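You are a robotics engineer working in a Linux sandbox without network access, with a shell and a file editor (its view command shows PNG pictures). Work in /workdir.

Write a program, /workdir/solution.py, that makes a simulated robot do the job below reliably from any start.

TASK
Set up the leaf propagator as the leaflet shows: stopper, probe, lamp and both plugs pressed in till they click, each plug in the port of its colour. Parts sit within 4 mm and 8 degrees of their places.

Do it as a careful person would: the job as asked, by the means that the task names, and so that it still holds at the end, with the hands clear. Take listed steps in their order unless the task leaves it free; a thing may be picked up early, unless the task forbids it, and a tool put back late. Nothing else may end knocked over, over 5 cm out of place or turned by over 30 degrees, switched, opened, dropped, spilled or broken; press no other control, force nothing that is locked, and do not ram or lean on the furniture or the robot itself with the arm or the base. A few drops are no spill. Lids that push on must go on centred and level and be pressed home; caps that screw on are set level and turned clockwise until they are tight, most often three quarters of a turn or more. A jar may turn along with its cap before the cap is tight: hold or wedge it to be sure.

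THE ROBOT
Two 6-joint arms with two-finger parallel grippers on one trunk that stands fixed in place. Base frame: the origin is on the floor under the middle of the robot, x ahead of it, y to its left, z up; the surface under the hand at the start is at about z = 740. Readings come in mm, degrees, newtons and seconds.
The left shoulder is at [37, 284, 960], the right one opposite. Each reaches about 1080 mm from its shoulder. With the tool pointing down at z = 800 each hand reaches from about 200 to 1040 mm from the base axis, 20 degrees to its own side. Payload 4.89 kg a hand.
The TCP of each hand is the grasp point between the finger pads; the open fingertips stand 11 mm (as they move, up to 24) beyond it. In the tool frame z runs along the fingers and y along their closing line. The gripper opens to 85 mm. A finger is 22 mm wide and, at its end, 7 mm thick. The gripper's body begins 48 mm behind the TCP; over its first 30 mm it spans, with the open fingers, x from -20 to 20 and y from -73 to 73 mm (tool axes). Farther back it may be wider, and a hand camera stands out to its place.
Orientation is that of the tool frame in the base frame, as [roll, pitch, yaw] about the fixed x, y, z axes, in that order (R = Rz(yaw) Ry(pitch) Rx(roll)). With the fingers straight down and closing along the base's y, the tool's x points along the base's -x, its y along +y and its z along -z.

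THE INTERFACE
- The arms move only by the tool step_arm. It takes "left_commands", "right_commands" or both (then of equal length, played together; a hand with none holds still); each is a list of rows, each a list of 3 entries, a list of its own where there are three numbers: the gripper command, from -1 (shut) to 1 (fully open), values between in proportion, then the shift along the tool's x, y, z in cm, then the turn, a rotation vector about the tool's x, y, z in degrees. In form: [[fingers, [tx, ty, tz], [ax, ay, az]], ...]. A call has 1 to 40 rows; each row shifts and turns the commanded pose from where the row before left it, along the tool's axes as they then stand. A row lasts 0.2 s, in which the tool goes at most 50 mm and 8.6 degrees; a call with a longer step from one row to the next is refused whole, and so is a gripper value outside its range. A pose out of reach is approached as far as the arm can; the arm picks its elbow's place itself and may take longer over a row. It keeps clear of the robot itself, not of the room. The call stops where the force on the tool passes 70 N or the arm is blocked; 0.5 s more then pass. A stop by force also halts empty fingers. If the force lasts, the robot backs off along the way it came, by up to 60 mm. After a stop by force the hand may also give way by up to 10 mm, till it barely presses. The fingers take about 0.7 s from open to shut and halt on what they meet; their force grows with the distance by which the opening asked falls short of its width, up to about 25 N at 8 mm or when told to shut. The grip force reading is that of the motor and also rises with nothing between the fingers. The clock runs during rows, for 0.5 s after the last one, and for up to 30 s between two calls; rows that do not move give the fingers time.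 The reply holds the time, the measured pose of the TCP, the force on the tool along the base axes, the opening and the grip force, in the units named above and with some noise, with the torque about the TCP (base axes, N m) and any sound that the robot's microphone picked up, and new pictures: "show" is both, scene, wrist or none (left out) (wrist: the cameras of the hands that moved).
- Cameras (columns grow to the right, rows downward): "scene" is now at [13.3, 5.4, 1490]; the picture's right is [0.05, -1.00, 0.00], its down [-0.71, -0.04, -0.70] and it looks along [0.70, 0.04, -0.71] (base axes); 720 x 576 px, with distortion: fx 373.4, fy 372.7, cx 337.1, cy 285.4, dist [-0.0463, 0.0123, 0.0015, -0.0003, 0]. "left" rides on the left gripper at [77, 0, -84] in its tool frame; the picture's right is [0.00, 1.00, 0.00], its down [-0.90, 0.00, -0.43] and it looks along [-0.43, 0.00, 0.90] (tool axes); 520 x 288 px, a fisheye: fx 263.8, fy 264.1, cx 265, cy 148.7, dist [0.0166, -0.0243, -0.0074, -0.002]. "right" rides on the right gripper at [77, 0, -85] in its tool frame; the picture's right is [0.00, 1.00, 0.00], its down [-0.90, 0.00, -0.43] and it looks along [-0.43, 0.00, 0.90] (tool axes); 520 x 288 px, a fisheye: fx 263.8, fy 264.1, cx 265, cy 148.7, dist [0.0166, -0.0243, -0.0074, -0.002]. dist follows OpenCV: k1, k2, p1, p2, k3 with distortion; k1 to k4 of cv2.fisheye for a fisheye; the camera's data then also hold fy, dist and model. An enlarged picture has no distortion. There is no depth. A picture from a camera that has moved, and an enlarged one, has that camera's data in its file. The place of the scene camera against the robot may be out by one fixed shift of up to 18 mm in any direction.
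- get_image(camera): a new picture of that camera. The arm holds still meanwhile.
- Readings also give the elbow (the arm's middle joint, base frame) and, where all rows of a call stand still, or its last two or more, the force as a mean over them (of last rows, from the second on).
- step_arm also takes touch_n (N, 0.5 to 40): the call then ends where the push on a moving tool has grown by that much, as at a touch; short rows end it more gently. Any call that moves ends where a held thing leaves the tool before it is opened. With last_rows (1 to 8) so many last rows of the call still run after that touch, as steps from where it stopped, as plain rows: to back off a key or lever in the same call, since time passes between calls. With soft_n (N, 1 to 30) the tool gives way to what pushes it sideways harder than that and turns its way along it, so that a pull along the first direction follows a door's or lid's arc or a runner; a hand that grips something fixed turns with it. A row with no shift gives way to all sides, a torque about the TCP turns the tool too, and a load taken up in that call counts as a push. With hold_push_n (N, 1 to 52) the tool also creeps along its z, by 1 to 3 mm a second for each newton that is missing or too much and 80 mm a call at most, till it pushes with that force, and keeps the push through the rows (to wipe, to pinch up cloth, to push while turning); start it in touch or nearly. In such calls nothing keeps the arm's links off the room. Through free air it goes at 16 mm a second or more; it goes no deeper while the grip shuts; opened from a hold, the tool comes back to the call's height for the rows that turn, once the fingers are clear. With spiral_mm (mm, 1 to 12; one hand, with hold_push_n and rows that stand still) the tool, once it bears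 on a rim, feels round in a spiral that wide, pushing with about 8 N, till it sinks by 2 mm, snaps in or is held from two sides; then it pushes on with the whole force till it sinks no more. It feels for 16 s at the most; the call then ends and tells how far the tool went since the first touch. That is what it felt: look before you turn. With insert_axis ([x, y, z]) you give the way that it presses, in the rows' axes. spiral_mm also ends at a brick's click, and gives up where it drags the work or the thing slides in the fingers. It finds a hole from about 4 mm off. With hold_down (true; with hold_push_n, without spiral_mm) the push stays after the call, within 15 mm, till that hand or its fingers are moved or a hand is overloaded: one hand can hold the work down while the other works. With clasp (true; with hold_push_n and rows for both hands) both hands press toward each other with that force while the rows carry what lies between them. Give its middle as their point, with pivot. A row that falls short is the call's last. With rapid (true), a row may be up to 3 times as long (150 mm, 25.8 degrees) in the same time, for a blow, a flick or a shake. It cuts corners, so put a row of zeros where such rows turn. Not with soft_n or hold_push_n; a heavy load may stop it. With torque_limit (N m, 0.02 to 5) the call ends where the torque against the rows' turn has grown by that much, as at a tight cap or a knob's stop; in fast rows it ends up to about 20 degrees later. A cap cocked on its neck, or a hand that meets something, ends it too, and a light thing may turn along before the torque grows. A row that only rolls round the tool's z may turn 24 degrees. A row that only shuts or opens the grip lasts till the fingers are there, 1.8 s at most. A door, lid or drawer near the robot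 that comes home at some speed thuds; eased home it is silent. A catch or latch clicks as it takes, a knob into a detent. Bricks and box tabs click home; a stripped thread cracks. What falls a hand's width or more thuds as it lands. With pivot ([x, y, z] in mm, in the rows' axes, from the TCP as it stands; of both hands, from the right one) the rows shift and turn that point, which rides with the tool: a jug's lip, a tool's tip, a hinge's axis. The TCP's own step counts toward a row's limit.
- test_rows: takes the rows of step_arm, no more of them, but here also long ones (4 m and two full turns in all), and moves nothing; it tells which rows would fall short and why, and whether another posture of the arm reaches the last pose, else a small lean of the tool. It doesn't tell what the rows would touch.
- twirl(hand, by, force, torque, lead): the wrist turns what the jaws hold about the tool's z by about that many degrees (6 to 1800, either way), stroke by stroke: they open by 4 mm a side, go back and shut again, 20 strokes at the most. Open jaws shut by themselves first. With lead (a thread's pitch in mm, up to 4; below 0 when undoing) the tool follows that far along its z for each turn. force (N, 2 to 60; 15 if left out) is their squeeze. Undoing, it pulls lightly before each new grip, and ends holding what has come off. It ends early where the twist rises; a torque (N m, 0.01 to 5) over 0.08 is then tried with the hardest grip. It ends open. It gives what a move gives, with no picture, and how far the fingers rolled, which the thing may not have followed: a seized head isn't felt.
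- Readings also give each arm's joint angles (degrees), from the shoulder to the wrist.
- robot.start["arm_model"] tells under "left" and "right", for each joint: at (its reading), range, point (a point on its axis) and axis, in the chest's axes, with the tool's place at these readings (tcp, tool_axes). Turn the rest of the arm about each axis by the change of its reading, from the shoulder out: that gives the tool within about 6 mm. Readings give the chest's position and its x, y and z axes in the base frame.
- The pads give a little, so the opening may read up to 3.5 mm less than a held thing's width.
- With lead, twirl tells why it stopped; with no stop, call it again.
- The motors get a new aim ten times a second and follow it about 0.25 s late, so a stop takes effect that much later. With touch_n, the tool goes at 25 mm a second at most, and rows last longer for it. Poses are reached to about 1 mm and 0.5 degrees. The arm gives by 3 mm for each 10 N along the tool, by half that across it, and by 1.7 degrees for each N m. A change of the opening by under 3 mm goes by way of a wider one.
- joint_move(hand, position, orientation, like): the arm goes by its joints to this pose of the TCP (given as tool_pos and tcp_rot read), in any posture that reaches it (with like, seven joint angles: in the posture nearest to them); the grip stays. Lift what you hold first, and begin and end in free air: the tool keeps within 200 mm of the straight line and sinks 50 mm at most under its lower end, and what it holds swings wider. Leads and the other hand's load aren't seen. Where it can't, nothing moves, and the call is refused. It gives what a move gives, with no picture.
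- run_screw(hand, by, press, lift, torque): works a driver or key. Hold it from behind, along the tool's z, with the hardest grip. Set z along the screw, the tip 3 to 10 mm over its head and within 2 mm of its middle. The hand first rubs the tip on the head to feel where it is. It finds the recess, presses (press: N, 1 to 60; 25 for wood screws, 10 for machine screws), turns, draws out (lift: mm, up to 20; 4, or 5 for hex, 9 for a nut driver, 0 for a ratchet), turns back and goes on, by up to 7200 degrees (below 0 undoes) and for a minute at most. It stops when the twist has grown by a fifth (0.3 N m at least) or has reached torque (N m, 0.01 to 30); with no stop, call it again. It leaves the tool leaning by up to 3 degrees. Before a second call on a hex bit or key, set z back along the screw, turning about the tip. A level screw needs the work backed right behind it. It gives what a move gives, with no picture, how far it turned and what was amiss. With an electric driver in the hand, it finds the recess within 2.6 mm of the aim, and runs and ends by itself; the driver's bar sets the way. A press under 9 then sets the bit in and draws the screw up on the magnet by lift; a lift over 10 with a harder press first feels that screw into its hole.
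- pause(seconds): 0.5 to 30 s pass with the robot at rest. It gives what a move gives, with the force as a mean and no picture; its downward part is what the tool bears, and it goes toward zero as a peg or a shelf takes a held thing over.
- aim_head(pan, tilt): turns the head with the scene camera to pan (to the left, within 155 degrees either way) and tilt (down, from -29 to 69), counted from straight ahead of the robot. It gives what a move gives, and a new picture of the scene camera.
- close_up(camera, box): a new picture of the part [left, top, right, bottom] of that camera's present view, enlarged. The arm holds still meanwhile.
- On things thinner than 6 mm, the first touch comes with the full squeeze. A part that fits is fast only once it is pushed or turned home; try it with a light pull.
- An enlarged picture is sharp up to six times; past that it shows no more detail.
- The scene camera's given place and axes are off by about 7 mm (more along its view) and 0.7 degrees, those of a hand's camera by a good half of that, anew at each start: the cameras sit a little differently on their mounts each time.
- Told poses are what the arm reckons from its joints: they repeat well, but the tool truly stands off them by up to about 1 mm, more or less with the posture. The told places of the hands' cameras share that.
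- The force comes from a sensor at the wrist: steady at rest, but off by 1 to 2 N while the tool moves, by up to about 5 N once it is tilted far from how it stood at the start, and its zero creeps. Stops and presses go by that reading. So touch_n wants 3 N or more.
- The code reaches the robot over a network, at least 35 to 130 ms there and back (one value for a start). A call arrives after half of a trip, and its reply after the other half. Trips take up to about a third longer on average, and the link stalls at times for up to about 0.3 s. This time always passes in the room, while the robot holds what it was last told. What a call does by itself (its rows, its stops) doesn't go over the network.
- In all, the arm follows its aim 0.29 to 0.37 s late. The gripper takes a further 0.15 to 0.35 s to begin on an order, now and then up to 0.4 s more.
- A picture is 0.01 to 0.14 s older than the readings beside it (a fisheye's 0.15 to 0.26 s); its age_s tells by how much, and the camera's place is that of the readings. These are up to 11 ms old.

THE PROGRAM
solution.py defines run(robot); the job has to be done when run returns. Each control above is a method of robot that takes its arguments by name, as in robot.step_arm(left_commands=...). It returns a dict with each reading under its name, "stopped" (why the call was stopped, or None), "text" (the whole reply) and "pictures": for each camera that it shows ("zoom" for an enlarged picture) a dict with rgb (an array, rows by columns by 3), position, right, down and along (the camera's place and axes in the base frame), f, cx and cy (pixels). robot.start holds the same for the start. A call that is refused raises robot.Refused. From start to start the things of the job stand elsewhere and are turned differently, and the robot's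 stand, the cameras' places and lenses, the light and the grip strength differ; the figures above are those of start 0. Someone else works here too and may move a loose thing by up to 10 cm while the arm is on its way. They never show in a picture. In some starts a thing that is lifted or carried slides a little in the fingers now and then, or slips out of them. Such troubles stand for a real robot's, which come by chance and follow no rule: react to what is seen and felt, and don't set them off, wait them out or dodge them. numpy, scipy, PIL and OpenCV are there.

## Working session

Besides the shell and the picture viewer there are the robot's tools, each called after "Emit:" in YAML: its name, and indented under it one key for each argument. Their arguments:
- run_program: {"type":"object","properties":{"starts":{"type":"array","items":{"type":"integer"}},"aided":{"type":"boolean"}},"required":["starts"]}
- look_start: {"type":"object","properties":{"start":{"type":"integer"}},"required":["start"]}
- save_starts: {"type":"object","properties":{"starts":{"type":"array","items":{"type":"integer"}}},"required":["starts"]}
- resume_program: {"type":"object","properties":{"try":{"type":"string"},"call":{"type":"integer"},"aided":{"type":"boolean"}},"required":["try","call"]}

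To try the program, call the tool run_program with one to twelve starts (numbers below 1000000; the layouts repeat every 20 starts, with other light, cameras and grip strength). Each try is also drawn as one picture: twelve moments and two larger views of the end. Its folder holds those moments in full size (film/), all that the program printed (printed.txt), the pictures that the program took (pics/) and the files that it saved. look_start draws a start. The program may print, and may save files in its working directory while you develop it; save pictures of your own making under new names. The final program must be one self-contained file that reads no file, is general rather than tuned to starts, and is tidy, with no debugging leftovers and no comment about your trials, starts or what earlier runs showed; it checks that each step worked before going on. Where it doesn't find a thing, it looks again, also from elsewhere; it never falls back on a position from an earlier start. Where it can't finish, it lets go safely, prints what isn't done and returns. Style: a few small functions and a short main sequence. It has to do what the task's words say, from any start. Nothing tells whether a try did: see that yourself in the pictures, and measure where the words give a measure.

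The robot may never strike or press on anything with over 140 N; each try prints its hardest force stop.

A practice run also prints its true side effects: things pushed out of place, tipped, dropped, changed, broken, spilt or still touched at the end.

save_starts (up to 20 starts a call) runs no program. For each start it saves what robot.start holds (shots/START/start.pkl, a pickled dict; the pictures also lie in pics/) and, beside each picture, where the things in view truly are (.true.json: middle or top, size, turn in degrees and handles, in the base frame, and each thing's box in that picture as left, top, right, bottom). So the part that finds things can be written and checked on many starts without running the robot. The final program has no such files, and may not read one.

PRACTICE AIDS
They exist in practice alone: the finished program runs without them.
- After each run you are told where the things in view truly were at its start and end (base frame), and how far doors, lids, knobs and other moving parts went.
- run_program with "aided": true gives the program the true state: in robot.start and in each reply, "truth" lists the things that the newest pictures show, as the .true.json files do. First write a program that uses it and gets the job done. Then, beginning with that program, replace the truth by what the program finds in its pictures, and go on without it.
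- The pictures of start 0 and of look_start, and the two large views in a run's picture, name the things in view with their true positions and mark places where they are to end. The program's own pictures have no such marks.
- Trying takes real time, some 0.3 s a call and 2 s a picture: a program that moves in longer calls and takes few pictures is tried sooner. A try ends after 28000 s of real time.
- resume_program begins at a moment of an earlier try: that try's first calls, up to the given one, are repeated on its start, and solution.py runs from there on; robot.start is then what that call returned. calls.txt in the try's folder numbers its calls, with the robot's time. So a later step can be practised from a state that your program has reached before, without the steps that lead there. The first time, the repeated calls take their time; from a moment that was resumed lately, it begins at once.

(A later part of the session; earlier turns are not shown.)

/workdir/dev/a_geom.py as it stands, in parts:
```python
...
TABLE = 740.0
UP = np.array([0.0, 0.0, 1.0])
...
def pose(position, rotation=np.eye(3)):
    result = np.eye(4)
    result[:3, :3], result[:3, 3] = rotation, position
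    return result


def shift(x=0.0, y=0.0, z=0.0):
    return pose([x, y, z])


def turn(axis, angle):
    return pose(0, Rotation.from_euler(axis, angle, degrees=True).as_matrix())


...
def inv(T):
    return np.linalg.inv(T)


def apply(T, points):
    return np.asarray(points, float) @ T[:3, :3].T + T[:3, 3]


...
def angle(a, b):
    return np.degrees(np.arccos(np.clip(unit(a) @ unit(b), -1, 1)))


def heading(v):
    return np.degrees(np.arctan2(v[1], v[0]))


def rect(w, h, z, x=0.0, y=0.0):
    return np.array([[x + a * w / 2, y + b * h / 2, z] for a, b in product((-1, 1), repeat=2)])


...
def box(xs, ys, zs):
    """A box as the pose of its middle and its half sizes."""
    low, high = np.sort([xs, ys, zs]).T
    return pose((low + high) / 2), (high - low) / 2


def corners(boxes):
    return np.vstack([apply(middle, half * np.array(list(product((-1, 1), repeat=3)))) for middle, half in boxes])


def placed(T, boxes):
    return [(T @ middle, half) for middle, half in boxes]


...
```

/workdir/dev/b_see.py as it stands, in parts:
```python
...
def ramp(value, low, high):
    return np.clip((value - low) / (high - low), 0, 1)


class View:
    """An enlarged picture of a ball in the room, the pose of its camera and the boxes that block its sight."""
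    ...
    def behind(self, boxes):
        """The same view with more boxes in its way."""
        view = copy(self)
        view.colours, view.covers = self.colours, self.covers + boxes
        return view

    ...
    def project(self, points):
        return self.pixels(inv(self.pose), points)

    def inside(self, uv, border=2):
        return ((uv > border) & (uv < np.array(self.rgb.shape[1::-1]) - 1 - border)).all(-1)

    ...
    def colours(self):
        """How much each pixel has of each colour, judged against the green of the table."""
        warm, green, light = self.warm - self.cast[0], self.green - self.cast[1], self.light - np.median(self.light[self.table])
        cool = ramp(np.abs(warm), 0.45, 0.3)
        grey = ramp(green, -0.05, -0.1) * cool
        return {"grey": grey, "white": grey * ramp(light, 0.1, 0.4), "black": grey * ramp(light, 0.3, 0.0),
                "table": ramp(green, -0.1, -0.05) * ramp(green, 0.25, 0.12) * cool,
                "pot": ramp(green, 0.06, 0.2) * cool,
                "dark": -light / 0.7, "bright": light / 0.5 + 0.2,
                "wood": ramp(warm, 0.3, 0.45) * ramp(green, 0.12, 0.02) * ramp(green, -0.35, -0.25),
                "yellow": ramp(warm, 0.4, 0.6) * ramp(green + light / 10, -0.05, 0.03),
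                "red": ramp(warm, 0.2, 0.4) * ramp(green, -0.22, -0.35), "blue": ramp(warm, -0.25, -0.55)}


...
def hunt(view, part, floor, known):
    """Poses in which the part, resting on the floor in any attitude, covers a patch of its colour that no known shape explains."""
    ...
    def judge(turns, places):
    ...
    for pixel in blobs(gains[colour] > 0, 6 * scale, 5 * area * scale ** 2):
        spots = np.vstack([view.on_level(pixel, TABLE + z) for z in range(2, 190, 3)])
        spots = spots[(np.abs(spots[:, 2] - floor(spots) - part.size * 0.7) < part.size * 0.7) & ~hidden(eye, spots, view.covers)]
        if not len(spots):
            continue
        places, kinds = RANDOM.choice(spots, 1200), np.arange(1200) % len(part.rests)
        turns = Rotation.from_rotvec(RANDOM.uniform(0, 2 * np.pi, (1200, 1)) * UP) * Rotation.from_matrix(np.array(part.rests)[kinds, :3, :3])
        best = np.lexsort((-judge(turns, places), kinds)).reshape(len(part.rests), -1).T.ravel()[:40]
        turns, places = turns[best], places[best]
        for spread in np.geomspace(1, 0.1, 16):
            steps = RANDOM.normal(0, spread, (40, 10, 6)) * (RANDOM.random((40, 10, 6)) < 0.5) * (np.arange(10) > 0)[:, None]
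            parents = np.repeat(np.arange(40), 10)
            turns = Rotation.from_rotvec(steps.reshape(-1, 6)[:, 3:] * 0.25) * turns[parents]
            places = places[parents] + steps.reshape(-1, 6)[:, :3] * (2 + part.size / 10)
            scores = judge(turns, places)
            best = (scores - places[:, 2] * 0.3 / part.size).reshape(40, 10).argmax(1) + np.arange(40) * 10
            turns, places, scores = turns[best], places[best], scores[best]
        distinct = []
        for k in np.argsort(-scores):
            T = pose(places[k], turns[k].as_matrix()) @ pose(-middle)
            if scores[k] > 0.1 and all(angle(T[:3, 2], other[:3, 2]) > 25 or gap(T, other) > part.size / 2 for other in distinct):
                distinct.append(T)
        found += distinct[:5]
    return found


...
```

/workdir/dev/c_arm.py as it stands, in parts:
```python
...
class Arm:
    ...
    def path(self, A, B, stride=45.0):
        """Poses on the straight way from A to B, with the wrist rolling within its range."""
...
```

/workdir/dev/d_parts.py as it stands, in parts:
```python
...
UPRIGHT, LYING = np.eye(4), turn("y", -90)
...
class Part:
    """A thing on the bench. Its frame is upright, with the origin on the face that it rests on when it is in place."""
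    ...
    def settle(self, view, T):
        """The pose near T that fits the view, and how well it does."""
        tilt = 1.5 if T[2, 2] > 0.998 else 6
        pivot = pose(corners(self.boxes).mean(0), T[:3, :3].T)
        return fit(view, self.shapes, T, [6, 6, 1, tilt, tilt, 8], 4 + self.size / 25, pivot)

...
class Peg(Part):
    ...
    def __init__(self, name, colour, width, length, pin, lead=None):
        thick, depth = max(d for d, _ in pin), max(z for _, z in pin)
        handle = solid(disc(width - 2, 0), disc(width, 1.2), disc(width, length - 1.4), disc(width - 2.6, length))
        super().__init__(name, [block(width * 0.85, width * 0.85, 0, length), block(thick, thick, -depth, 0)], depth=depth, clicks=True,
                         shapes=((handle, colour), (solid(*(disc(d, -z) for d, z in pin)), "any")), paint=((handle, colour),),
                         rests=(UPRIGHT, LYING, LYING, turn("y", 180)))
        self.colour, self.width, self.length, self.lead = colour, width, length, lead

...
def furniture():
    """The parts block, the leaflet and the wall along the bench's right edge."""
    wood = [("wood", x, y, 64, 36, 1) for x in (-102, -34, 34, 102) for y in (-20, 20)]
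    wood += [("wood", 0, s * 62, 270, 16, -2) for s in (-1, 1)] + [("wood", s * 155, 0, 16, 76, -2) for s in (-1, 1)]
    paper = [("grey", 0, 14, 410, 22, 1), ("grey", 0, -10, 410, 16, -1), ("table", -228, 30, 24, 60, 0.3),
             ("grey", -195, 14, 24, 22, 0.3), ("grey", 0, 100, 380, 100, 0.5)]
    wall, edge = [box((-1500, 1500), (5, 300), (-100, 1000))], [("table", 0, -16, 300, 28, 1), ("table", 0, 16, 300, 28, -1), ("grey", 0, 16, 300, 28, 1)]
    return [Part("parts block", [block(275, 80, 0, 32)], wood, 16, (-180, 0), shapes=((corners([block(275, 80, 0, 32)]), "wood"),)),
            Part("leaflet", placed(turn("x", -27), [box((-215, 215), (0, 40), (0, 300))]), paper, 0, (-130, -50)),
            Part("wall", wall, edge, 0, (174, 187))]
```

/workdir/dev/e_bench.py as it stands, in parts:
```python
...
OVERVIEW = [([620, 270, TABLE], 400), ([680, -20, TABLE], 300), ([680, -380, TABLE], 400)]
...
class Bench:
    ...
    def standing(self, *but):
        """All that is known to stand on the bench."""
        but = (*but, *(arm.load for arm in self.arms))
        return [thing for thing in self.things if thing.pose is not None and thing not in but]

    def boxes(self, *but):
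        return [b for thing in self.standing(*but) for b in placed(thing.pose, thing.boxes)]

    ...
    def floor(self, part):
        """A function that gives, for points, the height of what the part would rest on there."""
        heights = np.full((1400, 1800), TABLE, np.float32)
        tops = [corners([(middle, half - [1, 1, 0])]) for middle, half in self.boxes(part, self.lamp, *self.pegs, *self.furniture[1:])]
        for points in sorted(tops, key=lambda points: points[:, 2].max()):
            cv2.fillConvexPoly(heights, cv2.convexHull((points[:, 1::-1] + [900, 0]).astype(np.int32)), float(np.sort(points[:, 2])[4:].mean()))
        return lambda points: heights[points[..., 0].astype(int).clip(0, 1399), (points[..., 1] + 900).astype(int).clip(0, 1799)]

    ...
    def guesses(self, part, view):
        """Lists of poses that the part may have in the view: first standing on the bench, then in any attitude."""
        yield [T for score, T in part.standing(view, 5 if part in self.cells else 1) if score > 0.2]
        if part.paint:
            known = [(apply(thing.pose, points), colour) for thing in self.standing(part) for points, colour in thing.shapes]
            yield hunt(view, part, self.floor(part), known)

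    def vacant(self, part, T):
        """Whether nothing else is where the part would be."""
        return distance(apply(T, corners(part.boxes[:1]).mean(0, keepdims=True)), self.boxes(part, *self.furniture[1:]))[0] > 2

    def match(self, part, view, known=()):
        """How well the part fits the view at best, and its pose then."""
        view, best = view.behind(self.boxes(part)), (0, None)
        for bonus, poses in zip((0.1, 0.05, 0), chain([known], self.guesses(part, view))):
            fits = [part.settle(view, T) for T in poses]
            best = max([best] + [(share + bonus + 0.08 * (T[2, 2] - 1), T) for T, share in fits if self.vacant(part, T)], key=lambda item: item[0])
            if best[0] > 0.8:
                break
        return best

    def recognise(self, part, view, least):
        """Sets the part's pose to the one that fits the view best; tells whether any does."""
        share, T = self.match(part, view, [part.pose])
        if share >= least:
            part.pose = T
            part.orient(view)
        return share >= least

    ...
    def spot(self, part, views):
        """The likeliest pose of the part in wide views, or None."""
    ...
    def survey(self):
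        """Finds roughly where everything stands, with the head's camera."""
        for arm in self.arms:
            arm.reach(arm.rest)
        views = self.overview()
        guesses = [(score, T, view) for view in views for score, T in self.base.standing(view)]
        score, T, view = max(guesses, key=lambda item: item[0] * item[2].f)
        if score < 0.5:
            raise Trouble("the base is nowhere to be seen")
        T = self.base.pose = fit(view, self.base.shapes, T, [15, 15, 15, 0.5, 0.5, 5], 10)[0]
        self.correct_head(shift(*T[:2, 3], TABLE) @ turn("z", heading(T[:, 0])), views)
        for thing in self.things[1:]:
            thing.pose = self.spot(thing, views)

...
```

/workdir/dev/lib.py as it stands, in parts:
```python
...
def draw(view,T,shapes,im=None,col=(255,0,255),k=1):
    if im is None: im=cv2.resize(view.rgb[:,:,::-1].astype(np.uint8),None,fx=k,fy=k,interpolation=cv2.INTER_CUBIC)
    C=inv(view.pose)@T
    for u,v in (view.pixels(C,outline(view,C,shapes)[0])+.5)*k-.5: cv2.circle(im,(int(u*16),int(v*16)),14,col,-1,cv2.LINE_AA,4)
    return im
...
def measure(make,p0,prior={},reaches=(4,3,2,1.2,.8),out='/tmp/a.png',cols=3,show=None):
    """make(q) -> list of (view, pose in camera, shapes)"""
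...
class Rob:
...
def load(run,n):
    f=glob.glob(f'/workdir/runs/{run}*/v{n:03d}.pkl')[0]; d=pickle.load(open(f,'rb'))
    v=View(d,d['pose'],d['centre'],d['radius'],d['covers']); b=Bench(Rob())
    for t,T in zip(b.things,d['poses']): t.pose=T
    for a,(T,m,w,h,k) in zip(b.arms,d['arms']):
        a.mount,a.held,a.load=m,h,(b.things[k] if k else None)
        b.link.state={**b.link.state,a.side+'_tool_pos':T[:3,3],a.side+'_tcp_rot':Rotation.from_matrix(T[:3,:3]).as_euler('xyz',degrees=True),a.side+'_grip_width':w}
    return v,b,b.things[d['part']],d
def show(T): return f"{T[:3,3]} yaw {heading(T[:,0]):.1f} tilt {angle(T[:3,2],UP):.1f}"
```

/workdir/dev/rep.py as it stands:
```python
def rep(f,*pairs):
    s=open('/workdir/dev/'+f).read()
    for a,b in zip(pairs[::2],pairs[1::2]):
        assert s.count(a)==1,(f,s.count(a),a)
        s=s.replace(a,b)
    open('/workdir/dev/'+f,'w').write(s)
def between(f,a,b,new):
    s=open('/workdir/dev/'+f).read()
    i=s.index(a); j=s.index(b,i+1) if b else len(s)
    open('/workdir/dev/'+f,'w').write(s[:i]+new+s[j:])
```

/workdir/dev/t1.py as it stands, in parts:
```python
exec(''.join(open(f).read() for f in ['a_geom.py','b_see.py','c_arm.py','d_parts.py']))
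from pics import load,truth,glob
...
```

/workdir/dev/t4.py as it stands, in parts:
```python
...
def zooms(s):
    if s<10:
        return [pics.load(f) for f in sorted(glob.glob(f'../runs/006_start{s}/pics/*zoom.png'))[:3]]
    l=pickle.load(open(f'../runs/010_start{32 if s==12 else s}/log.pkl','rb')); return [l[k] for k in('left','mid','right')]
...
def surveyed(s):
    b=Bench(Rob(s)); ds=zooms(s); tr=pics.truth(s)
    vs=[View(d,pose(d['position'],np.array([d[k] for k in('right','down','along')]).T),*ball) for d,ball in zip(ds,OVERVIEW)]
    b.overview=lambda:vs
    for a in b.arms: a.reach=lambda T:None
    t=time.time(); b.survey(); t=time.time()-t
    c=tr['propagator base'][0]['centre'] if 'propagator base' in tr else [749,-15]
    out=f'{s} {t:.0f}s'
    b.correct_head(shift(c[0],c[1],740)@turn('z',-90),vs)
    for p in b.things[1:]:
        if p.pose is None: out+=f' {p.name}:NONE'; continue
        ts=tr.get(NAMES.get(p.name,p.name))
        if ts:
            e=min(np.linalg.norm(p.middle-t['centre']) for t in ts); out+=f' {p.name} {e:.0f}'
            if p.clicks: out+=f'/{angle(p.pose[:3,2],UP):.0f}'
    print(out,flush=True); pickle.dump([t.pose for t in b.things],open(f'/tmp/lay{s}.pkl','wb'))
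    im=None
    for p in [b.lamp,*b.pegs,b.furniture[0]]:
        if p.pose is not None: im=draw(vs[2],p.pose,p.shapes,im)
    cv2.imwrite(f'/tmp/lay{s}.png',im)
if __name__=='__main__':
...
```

View /tmp/a.png

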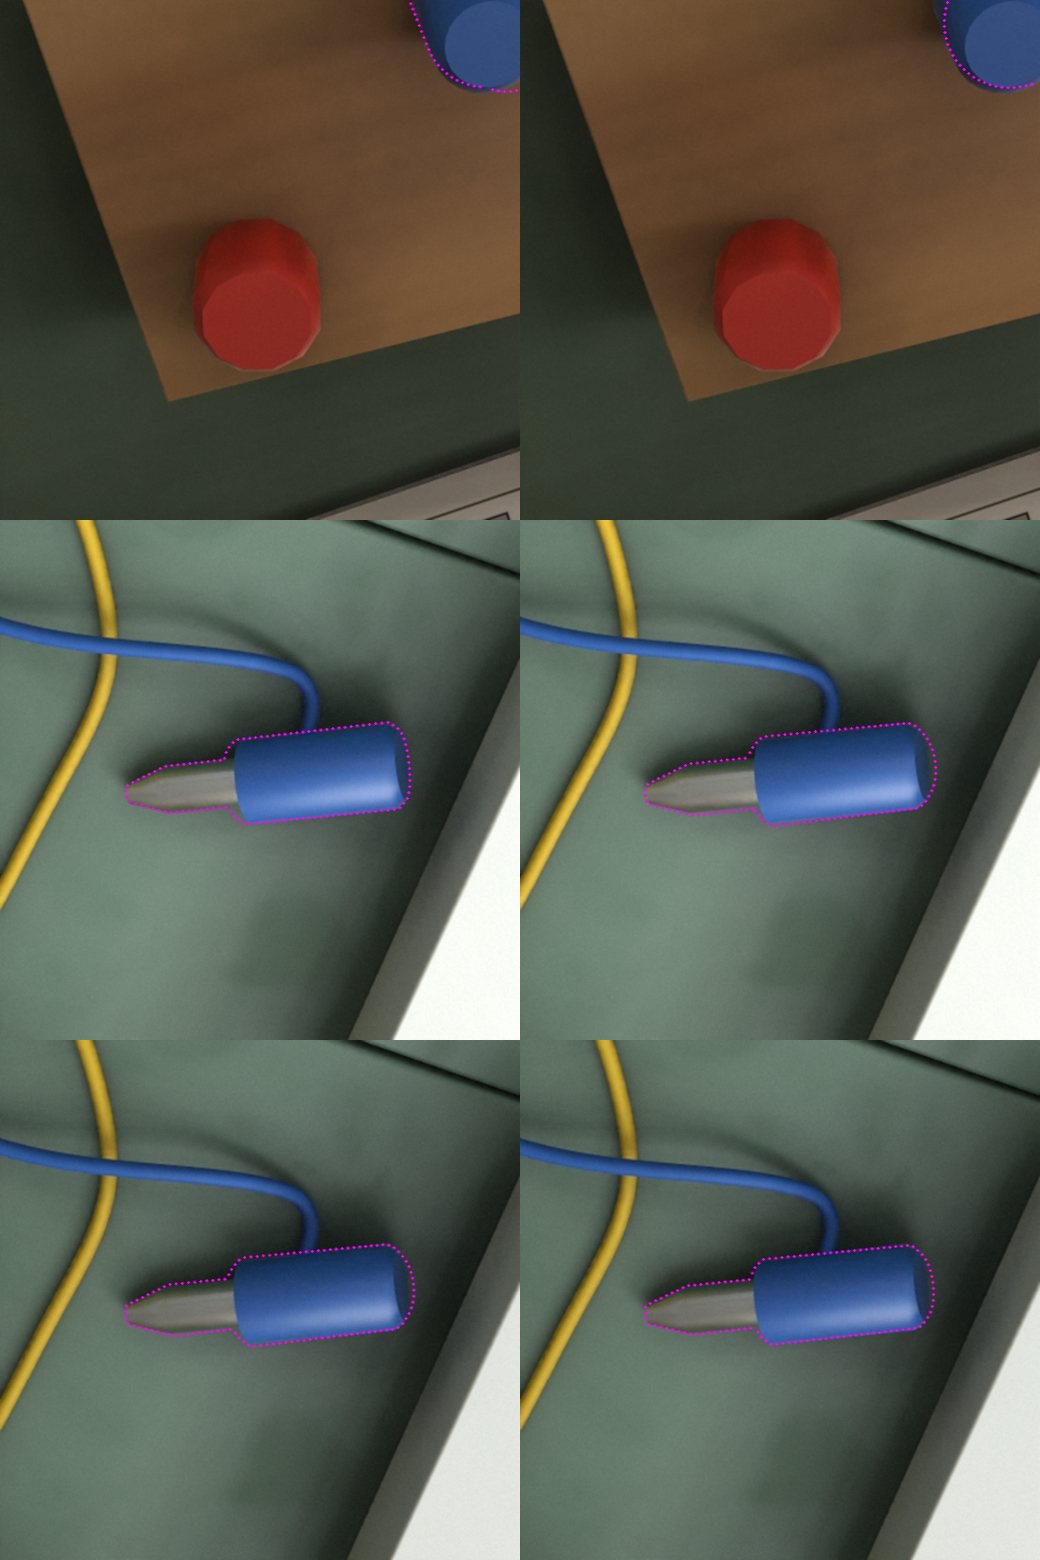

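```bash
cd /workdir/dev; export OMP_NUM_THREADS=1; python - <<'E'
from rep import *
rep('b_see.py','''        turns, places = turns[best], places[best]
        for spread''','''        turns, places = turns[best], places[best]
        ups = np.repeat(turns.as_matrix()[:, 2], 10, 0)
        for spread''',
'''            scores = judge(turns, places)
            best = (scores - places[:, 2] * 0.3 / part.size).reshape(40, 10).argmax(1) + np.arange(40) * 10
''','''            scores = judge(turns, places) + 3 * ((turns.as_matrix()[:, 2] * ups).sum(1) - 1)
            best = scores.reshape(40, 10).argmax(1) + np.arange(40) * 10
''','angle(T[:3, 2], other[:3, 2]) > 25','angle(T[:3, 2], other[:3, 2]) > 10','distinct[:5]','distinct[:7]')
rep('d_parts.py','''rests=(UPRIGHT, LYING, LYING, turn("y", 180)))''','''rests=(UPRIGHT, LYING, turn("y", -90 + np.degrees(np.arctan2((width - pin[-1][0]) / 2, depth + 4))), turn("y", 180)))''',
'tilt = 1.5 if T[2, 2] > 0.998 else 6','tilt = 1.5 if T[2, 2] > 0.998 else 4')
between('e_bench.py','    def match(','    def recognise(','''    def odds(self, part, view, T, share):
        """The share of the part's outline that fits, less allowances for being cut off by the picture or lying oddly."""
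        odd = (T[2, 2] < 0.9) * (0.05 + 0.15 * (T[2, 3] > TABLE + 25)) + 0.1 * (T[2, 2] < -0.9)
        return (share * min(1, 1.25 * view.inside(view.project(apply(T, part.feet))).mean()) - odd) * self.vacant(part, T)

    def match(self, part, view, known=()):
        """How well the part fits the view at best, and its pose then."""
        view, best = view.behind(self.boxes(part)), (0, None)
        for bonus, poses in zip((0.1, 0.05, 0), chain([known], self.guesses(part, view))):
            fits = [part.settle(view, T) for T in poses]
            best = max([best] + [(self.odds(part, view, T, share + bonus), T) for T, share in fits], key=lambda item: item[0])
            if best[0] > 0.8:
                break
        return best

''')
rep('e_bench.py','thing.pose = self.spot(thing, views)','thing.pose = self.spot(thing, views[-1:] if thing in self.furniture else views)')
rep('t4.py',"    cv2.imwrite(f'/tmp/lay","    for p in b.furniture[1:2]: im=draw(vs[2],p.pose,[(corners(p.boxes),'any')],im,(0,255,255))\n    cv2.imwrite(f'/tmp/lay")
E
cat > /tmp/d.py <<'E'
import sys; sys.path.insert(0,'/workdir/dev')
from lib import *
for run,n in [('011',113),('011',116),('011',119),('011',122),('016',211),('016',217)]:
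    v,b,p,d=load(run,n)
    for t in b.pegs: t.pose=None
    for q in b.pegs:
        w=v.behind(b.boxes(q)); known=[(apply(thing.pose, points), colour) for thing in b.standing(q) for points, colour in thing.shapes]
        r=sorted([(T,b.odds(q,w,T,sh)) for T,sh in [q.settle(w,T) for T in hunt(w,q,b.floor(q),known)]],key=lambda x:-x[1])
        if r: print(run,n,q.name,[(round(float(sh),2),int(angle(T[:3,2],UP)),T[:3,3].round().astype(int).tolist()) for T,sh in r[:4]])
E
python /tmp/d.py; (python t4.py 0 1 2 3 4 5 6 7 8 9 > /tmp/o1 2>&1 & python t4.py 10 11 12 13 14 15 16 17 18 19 > /tmp/o2 2>&1; wait); cat /tmp/o1 /tmp/o2 | sed 's/grid.*lamp/lamp/'
```

```text
011 113 stopper [(1.0, 0, [726, -381, 772]), (0.65, 177, [726, -381, 788]), (0.35, 64, [731, -382, 780]), (0.29, 67, [732, -382, 780])]
011 113 blue plug [(0.38, 178, [694, -339, 798]), (0.27, 3, [695, -339, 772]), (0.1, 74, [704, -338, 778]), (0.09, 89, [704, -338, 779])]
011 113 probe [(0.12, 0, [692, -338, 772]), (0.08, 175, [691, -338, 804]), (-0.05, 88, [703, -337, 780]), (-0.09, 95, [673, -340, 783])]
011 116 blue plug [(0.29, 16, [605, -375, 753]), (0.24, 93, [630, -373, 748]), (0.2, 78, [629, -373, 747]), (0.02, 75, [603, -375, 746])]
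011 116 probe [(0.83, 78, [634, -371, 748]), (0.83, 78, [634, -371, 747]), (0.46, 93, [602, -376, 749]), (0.42, 80, [602, -376, 748])]
011 119 stopper [(0.89, 0, [726, -381, 772]), (0.37, 72, [731, -383, 781]), (0.36, 72, [731, -383, 781]), (0.28, 86, [732, -383, 781])]
011 119 blue plug [(0.95, 0, [694, -339, 772]), (0.46, 179, [695, -339, 798]), (0.18, 68, [710, -337, 779]), (0.12, 89, [682, -342, 779])]
011 119 probe [(0.45, 10, [696, -339, 772]), (0.13, 94, [676, -337, 780]), (0.02, 76, [705, -339, 779]), (0.01, 89, [706, -338, 780])]
011 122 yellow plug [(0.95, 0, [704, -219, 772]), (0.49, 179, [704, -219, 798]), (0.16, 91, [694, -228, 780]), (0.14, 71, [716, -207, 778])]
016 211 blue plug [(0.36, 74, [548, -95, 747]), (0.19, 72, [549, -95, 746]), (0.17, 12, [542, -112, 753]), (0.16, 84, [559, -118, 747])]
016 211 probe [(0.84, 78, [558, -119, 748]), (0.8, 90, [557, -119, 750]), (0.51, 81, [544, -91, 748]), (0.36, 94, [533, -93, 771])]
016 217 blue plug [(0.28, 70, [548, -95, 747]), (0.26, 86, [559, -118, 747]), (0.2, 95, [558, -119, 749]), (0.13, 92, [547, -95, 748])]
016 217 probe [(0.83, 78, [559, -119, 748]), (0.83, 75, [558, -119, 749]), (0.8, 89, [558, -118, 748]), (0.6, 94, [543, -90, 749])]
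0 20s parts block 2 lamp 2/2 cell 2 cell 2 cell 3 cell 2 stopper 1/0 yellow plug 1/1 blue plug 0/1 probe 3/93
1 22s parts block 6 lamp 6/1 cell 7 cell 2 cell 3 cell 2 stopper 2/2 yellow plug:NONE blue plug 1/1 probe 20/94
2 24s parts block 5 lamp 2/2 cell 2 cell 2 cell 1 cell 1 stopper 2/1 yellow plug:NONE blue plug 300/6 probe 299/105
3 28s parts block 5 lamp 0/2 cell 3 cell 3 cell 7 cell 6 stopper 2/1 yellow plug 0/3 blue plug 53/73 probe 56/73
4 27s parts block 4 lamp 3/2 cell 2 cell 1 cell 2 cell 488 stopper 8/91 yellow plug 2/4 blue plug 2/2 probe 3/78
5 29s parts block 2 lamp 1/3 cell 3 cell 8 cell 2 cell 1 stopper 2/1 yellow plug 1/4 blue plug 1/3 probe 1/72
6 33s parts block 5 lamp 4/1 cell 1 cell 2 cell 2 cell 3 stopper 1/1 yellow plug 0/2 blue plug 112/74 probe 114/100
7 36s parts block 3 lamp 2/2 cell 2 cell 2 cell 3 cell 2 stopper 1/1 yellow plug 1/3 blue plug 0/1 probe 1/74
8 29s parts block 6 lamp 3/2 cell 2 cell 3 cell 6 cell 3 stopper 10/79 yellow plug 12/90 blue plug 235/88 probe 230/10
9 25s parts block 4 lamp 3/2 cell 3 cell 2 cell 4 cell 4 stopper 1/1 yellow plug 1/3 blue plug 289/91 probe 299/70
10 20s parts block 2 lamp 4/2 cell 1 cell 2 cell 2 cell 3 stopper 2/1 yellow plug 3/7 blue plug 2/1 probe 5/73
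11 25s parts block 4 lamp 3/2 cell 1 cell 2 cell 3 cell 3 stopper 1/0 yellow plug 16/15 blue plug 1/2 probe 5/100
12 22s lamp 2/2 cell 2 cell 3 cell 3 cell 3 stopper 1/1 yellow plug 327/70 blue plug 1/1 probe:NONE
13 27s parts block 7 lamp 3/2 cell 2 cell 1 cell 1 cell 2 stopper 1/0 yellow plug 2/3 blue plug 84/93 probe 84/70
14 23s parts block 8 lamp 4/1 cell 2 cell 2 cell 3 cell 2 stopper 1/2 yellow plug 1/2 blue plug 1/1 probe 1/78
15 30s parts block 3 lamp 3/2 cell 1 cell 2 cell 1 cell 3 stopper 1/1 yellow plug 20/14 blue plug 2/1 probe 14/7
16 33s lamp 2/2 cell 2 cell 3 cell 4 cell 4 stopper 1/1 yellow plug 2/5 blue plug 285/12 probe 293/75
17 37s parts block 8 lamp 6/6 cell 2 cell 2 cell 2 cell 6 stopper 1/2 yellow plug 1/3 blue plug 1/92 probe 3/96
18 30s parts block 5 lamp 4/2 cell 1 cell 2 cell 3 cell 1 stopper 1/1 yellow plug 1/5 blue plug 1/2 probe:NONE
19 26s parts block 3 lamp 2/2 cell 2 cell 2 cell 3 cell 3 stopper 3/1 yellow plug:NONE blue plug 1/1 probe 2/90
```

```bash
cd /workdir/dev; export OMP_NUM_THREADS=1; python - <<'E'
import cv2,numpy as np
ims=[cv2.imread(f'/tmp/lay{s}.png')[0:400,0:720] for s in (2,12,16,15)]
cv2.imwrite('/tmp/a.png',np.vstack([np.hstack(ims[:2]),np.hstack(ims[2:])]))
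E
```

```text
(no output)
```

View /tmp/a.png

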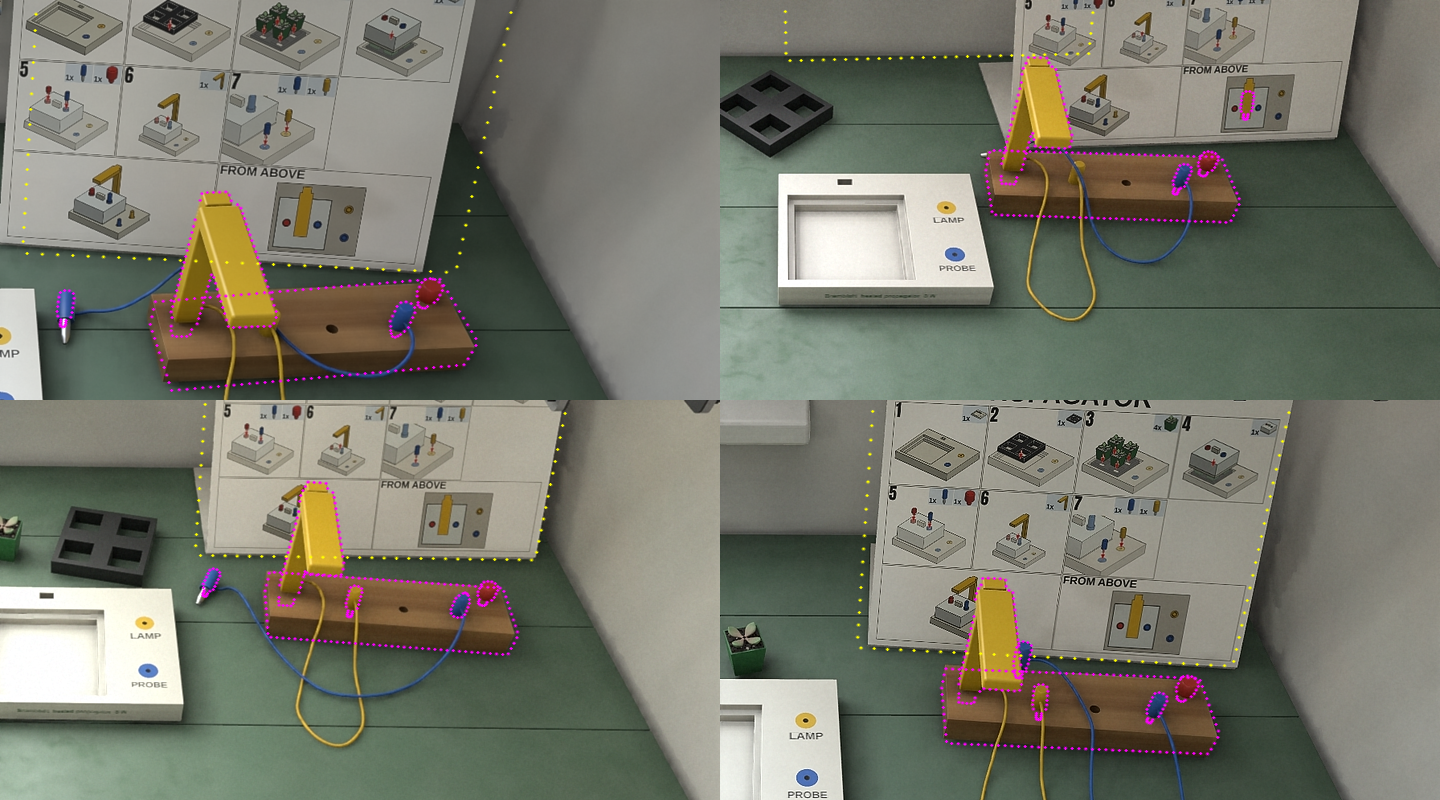

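```bash
cd /workdir/dev; export OMP_NUM_THREADS=1; python - <<'E'
from rep import *
rep('b_see.py','''                "dark": -light''','''                "print": ramp(cv2.blur(np.abs(light - cv2.GaussianBlur(light, (0, 0), 2)), (15, 15)), 0.008, 0.02) * grey,
                "dark": -light''')
rep('d_parts.py','''    paper = [("grey", 0, 14, 410, 22, 1), ("grey", 0, -10, 410, 16, -1), ("table", -228, 30, 24, 60, 0.3),
             ("grey", -195, 14, 24, 22, 0.3), ("grey", 0, 100, 380, 100, 0.5)]
''','''    paper = [("grey", 0, 14, 410, 22, 1), ("grey", 0, -10, 410, 16, -1), ("print", 0, 100, 380, 100, 1), ("table", -232, 5, 24, 20, 0.3),
             ("grey", -195, 10, 24, 16, 0.3), ("grey", 195, 10, 24, 16, 0.3), ("table", 232, 5, 24, 20, 0.1)]
    lean = turn("x", -27)
    sheet = placed(lean, [box((-215, 215), (0, 40), (0, 300))])
''','''Part("leaflet", placed(turn("x", -27), [box((-215, 215), (0, 40), (0, 300))]), paper, 0, (-130, -50)),''',
'''Part("leaflet", sheet, paper, 0, (-130, -50), shapes=((apply(lean @ turn("x", 90), rect(424, 300, 0, 0, 150)), "bright"),)),''')
E
cat > /tmp/c.py <<'E'
import sys; sys.path.insert(0,'/workdir/dev')
from t4 import *
ims=[]
for s in range(20):
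    b=Bench(Rob(s)); ds=zooms(s)
    vs=[View(d,pose(d['position'],np.array([d[k] for k in('right','down','along')]).T),*ball) for d,ball in zip(ds,OVERVIEW)]
    b.overview=lambda:vs
    for a in b.arms: a.reach=lambda T:None
    b.things=b.things[:1]; b.survey()
    L=b.furniture[1]
    c=[(sc,T) for v in vs for sc,T in L.standing(v)]
    T=max(c,key=lambda x:x[0])[1]; T2,sh=L.settle(vs[2],T)
    print(s,[(round(float(sc),2),T[:2,3].round().tolist(),round(heading(T[:,0]))) for sc,T in c],show(T2),round(sh,2))
    im=draw(vs[2],T,L.shapes); im=draw(vs[2],T2,L.shapes,im,(0,255,255)); ims.append(cv2.resize(im[:330],None,fx=.55,fy=.55,interpolation=cv2.INTER_AREA))
cv2.imwrite('/tmp/a.png',np.vstack([np.hstack(ims[i:i+4]) for i in range(0,20,4)]))
E
python /tmp/c.py
```

```text
0 [(0.5, [868.0, 170.0], -130), (0.56, [958.0, -55.0], -85), (0.81, [928.0, -337.0], -88)] [ 926.05 -335.89  741.39] yaw -86.1 tilt 1.0 0.8
1 [(0.52, [822.0, 349.0], -97), (0.59, [730.0, 123.0], -130), (0.81, [822.0, -397.0], -91)] [ 819.03 -393.1   744.69] yaw -91.2 tilt 3.1 0.82
2 [(0.57, [797.0, 252.0], -88), (0.63, [773.0, -26.0], -97), (0.71, [745.0, -291.0], -94)] [ 746.8  -288.06  740.1 ] yaw -95.7 tilt 0.4 0.4
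3 [(0.43, [404.0, 515.0], -109), (0.57, [573.0, 28.0], -97), (0.77, [828.0, -439.0], -94)] [ 823.13 -439.76  744.74] yaw -91.9 tilt 3.1 0.75
4 [(0.49, [669.0, 345.0], -94), (0.59, [931.0, -135.0], -85), (0.81, [805.0, -317.0], -88)] [ 803.48 -319.48  745.22] yaw -87.8 tilt 3.4 0.78
5 [(0.52, [907.0, 235.0], -121), (0.55, [903.0, -90.0], -70), (0.81, [832.0, -358.0], -91)] [ 828.12 -356.88  744.86] yaw -89.9 tilt 3.2 0.86
6 [(0.54, [694.0, 196.0], -124), (0.63, [648.0, 97.0], -118), (0.78, [821.0, -417.0], -85)] [ 818.11 -412.59  744.88] yaw -84.5 tilt 3.2 0.81
7 [(0.51, [817.0, 380.0], -88), (0.57, [990.0, -68.0], -88), (0.8, [791.0, -322.0], -88)] [ 785.99 -319.85  745.02] yaw -88.0 tilt 3.4 0.87
8 [(0.55, [765.0, 197.0], -73), (0.59, [660.0, -5.0], -127), (0.83, [819.0, -429.0], -88)] [ 813.31 -426.13  744.82] yaw -87.2 tilt 3.2 0.85
9 [(0.55, [803.0, 228.0], -112), (0.59, [701.0, 135.0], -130), (0.82, [813.0, -375.0], -94)] [ 807.73 -368.4   744.97] yaw -92.9 tilt 3.5 0.89
10 [(0.66, [627.0, 200.0], -109), (0.65, [832.0, -26.0], -94), (0.86, [820.0, -231.0], -91)] [ 817.15 -226.61  745.09] yaw -88.7 tilt 3.6 0.87
11 [(0.61, [765.0, 123.0], -130), (0.56, [762.0, 116.0], -130), (0.83, [881.0, -267.0], -97)] [ 883.05 -263.86  740.35] yaw -95.9 tilt 0.6 0.79
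12 [(0.57, [930.0, 175.0], -70), (0.58, [782.0, 1.0], -127), (0.69, [934.0, -513.0], -88)] [ 933.7  -503.82  744.35] yaw -86.9 tilt 2.9 0.75
13 [(0.65, [580.0, 124.0], -109), (0.51, [924.0, -126.0], -106), (0.81, [799.0, -293.0], -88)] [ 793.16 -292.31  744.93] yaw -86.9 tilt 3.4 0.79
14 [(0.6, [956.0, 4.0], -64), (0.59, [871.0, -13.0], -88), (0.83, [876.0, -236.0], -88)] [ 873.58 -229.42  744.75] yaw -87.4 tilt 3.3 0.91
15 [(0.66, [620.0, 165.0], -118), (0.55, [852.0, -150.0], -70), (0.83, [758.0, -322.0], -94)] [ 755.19 -317.36  745.26] yaw -94.2 tilt 3.7 0.92
16 [(0.64, [710.0, 139.0], -103), (0.54, [664.0, 28.0], -55), (0.8, [934.0, -399.0], -91)] [ 931.3  -403.04  744.27] yaw -90.0 tilt 2.8 0.83
17 [(0.63, [691.0, 151.0], -91), (0.59, [887.0, -67.0], -88), (0.82, [891.0, -320.0], -91)] [ 890.72 -314.97  744.65] yaw -89.9 tilt 3.2 0.93
18 [(0.59, [553.0, 50.0], -55), (0.55, [689.0, 89.0], -127), (0.83, [821.0, -341.0], -88)] [ 818.04 -341.01  744.97] yaw -87.9 tilt 3.3 0.84
19 [(0.59, [662.0, 83.0], -115), (0.52, [922.0, -97.0], -85), (0.8, [842.0, -344.0], -91)] [ 839.36 -338.06  744.82] yaw -91.0 tilt 3.2 0.88
```

View /tmp/a.png

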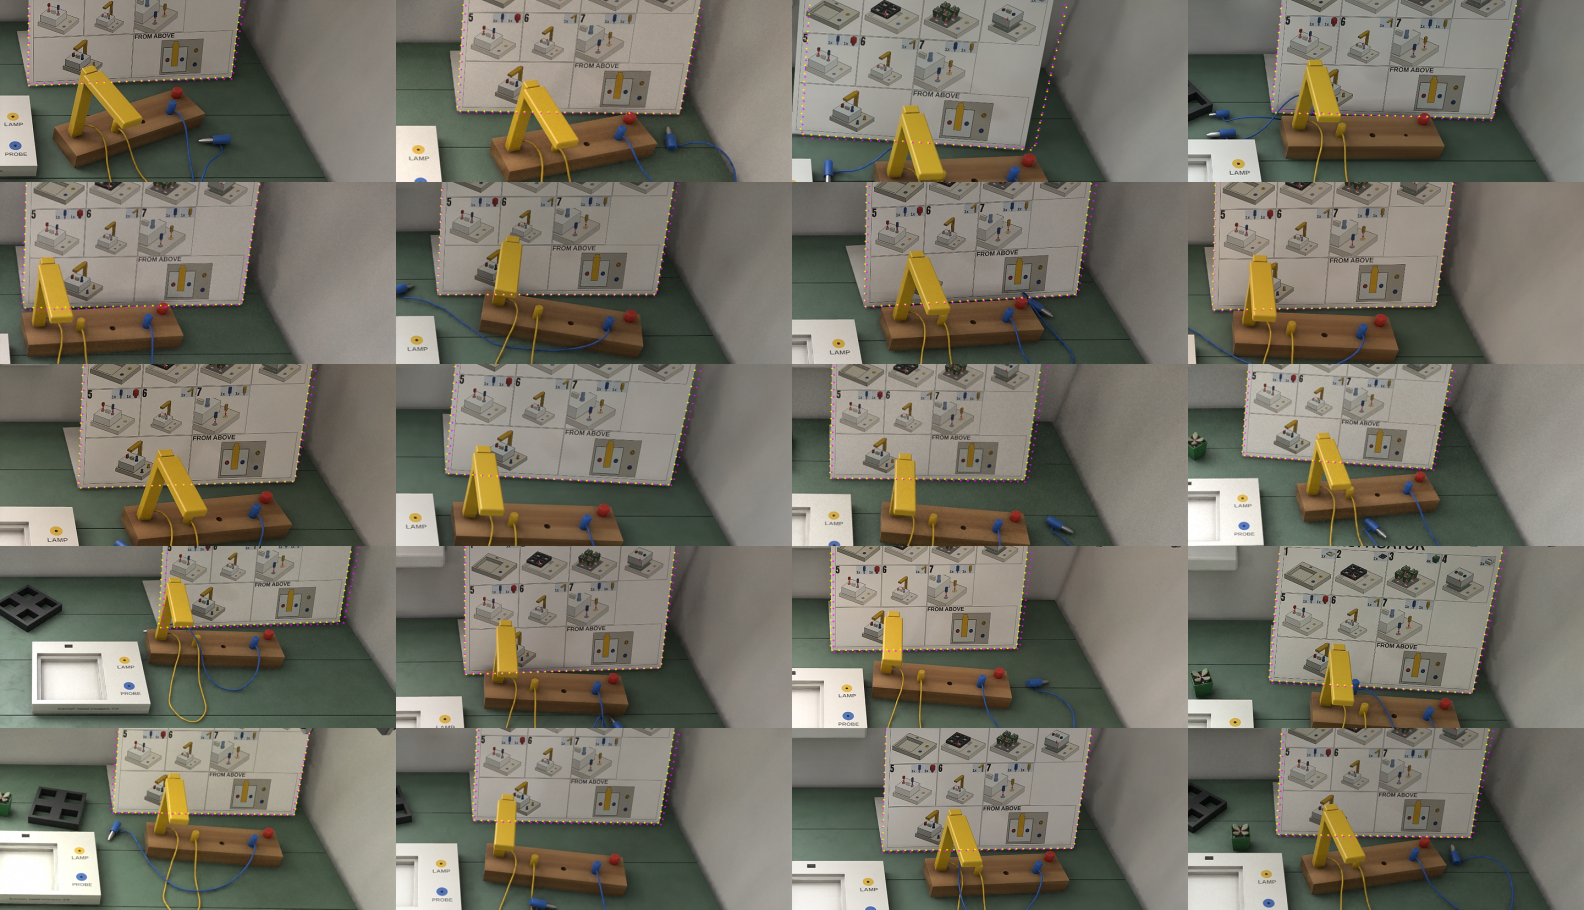

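```bash
cd /workdir/dev; export OMP_NUM_THREADS=1; cat > /tmp/c.py <<'E'
import sys; sys.path.insert(0,'/workdir/dev')
from t4 import *
for s in (0,4,5,7,9,10,13,14,15,17):
    b=Bench(Rob(s)); ds=zooms(s)
    vs=[View(d,pose(d['position'],np.array([d[k] for k in('right','down','along')]).T),*ball) for d,ball in zip(ds,OVERVIEW)]
    b.overview=lambda:vs
    for a in b.arms: a.reach=lambda T:None
    b.things=b.things[:1]; b.survey()
    L=b.furniture[1]
    T=L.standing(vs[2])[0][1]; T=L.settle(vs[2],T)[0]; T=shift(*T[:2,3],740)@turn('z',heading(T[:,0]))
    def make(q):
        C=T@shift(q.x,q.y)@turn('z',q.a)
        return [(v,inv(v.pose)@C,[(apply(turn('x',90-q.lean),rect(q.w,300,0,0,150)),'bright')]) for v in vs[1:]]
    measure(make,dict(x=0,y=0,a=0,lean=27,w=424),reaches=(8,5,3,2))
E
python /tmp/c.py; git -C /workdir log 2>/dev/null | head -1
```

```text
{'x': 1.45, 'y': 1.63, 'a': -0.13, 'lean': 29.74, 'w': 424.83} med 0.11
{'x': 2.06, 'y': 5.63, 'a': -0.78, 'lean': 30.13, 'w': 423.96} med 0.08
{'x': 2.02, 'y': 5.34, 'a': -0.52, 'lean': 30.12, 'w': 424.91} med 0.08
{'x': 1.91, 'y': 5.3, 'a': -0.75, 'lean': 30.1, 'w': 423.97} med 0.08
{'x': 1.62, 'y': 5.7, 'a': -1.04, 'lean': 30.01, 'w': 423.38} med 0.07
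{'x': 0.56, 'y': 5.63, 'a': -1.56, 'lean': 30.08, 'w': 423.28} med 0.21
{'x': 1.65, 'y': 5.45, 'a': -0.87, 'lean': 30.29, 'w': 424.19} med 0.14
{'x': 0.86, 'y': 5.77, 'a': -1.34, 'lean': 29.95, 'w': 423.65} med 0.17
{'x': 1.28, 'y': 5.65, 'a': -1.05, 'lean': 30.06, 'w': 423.57} med 0.07
{'x': 1.38, 'y': 5.81, 'a': -1.22, 'lean': 30.03, 'w': 423.35} med 0.12
```

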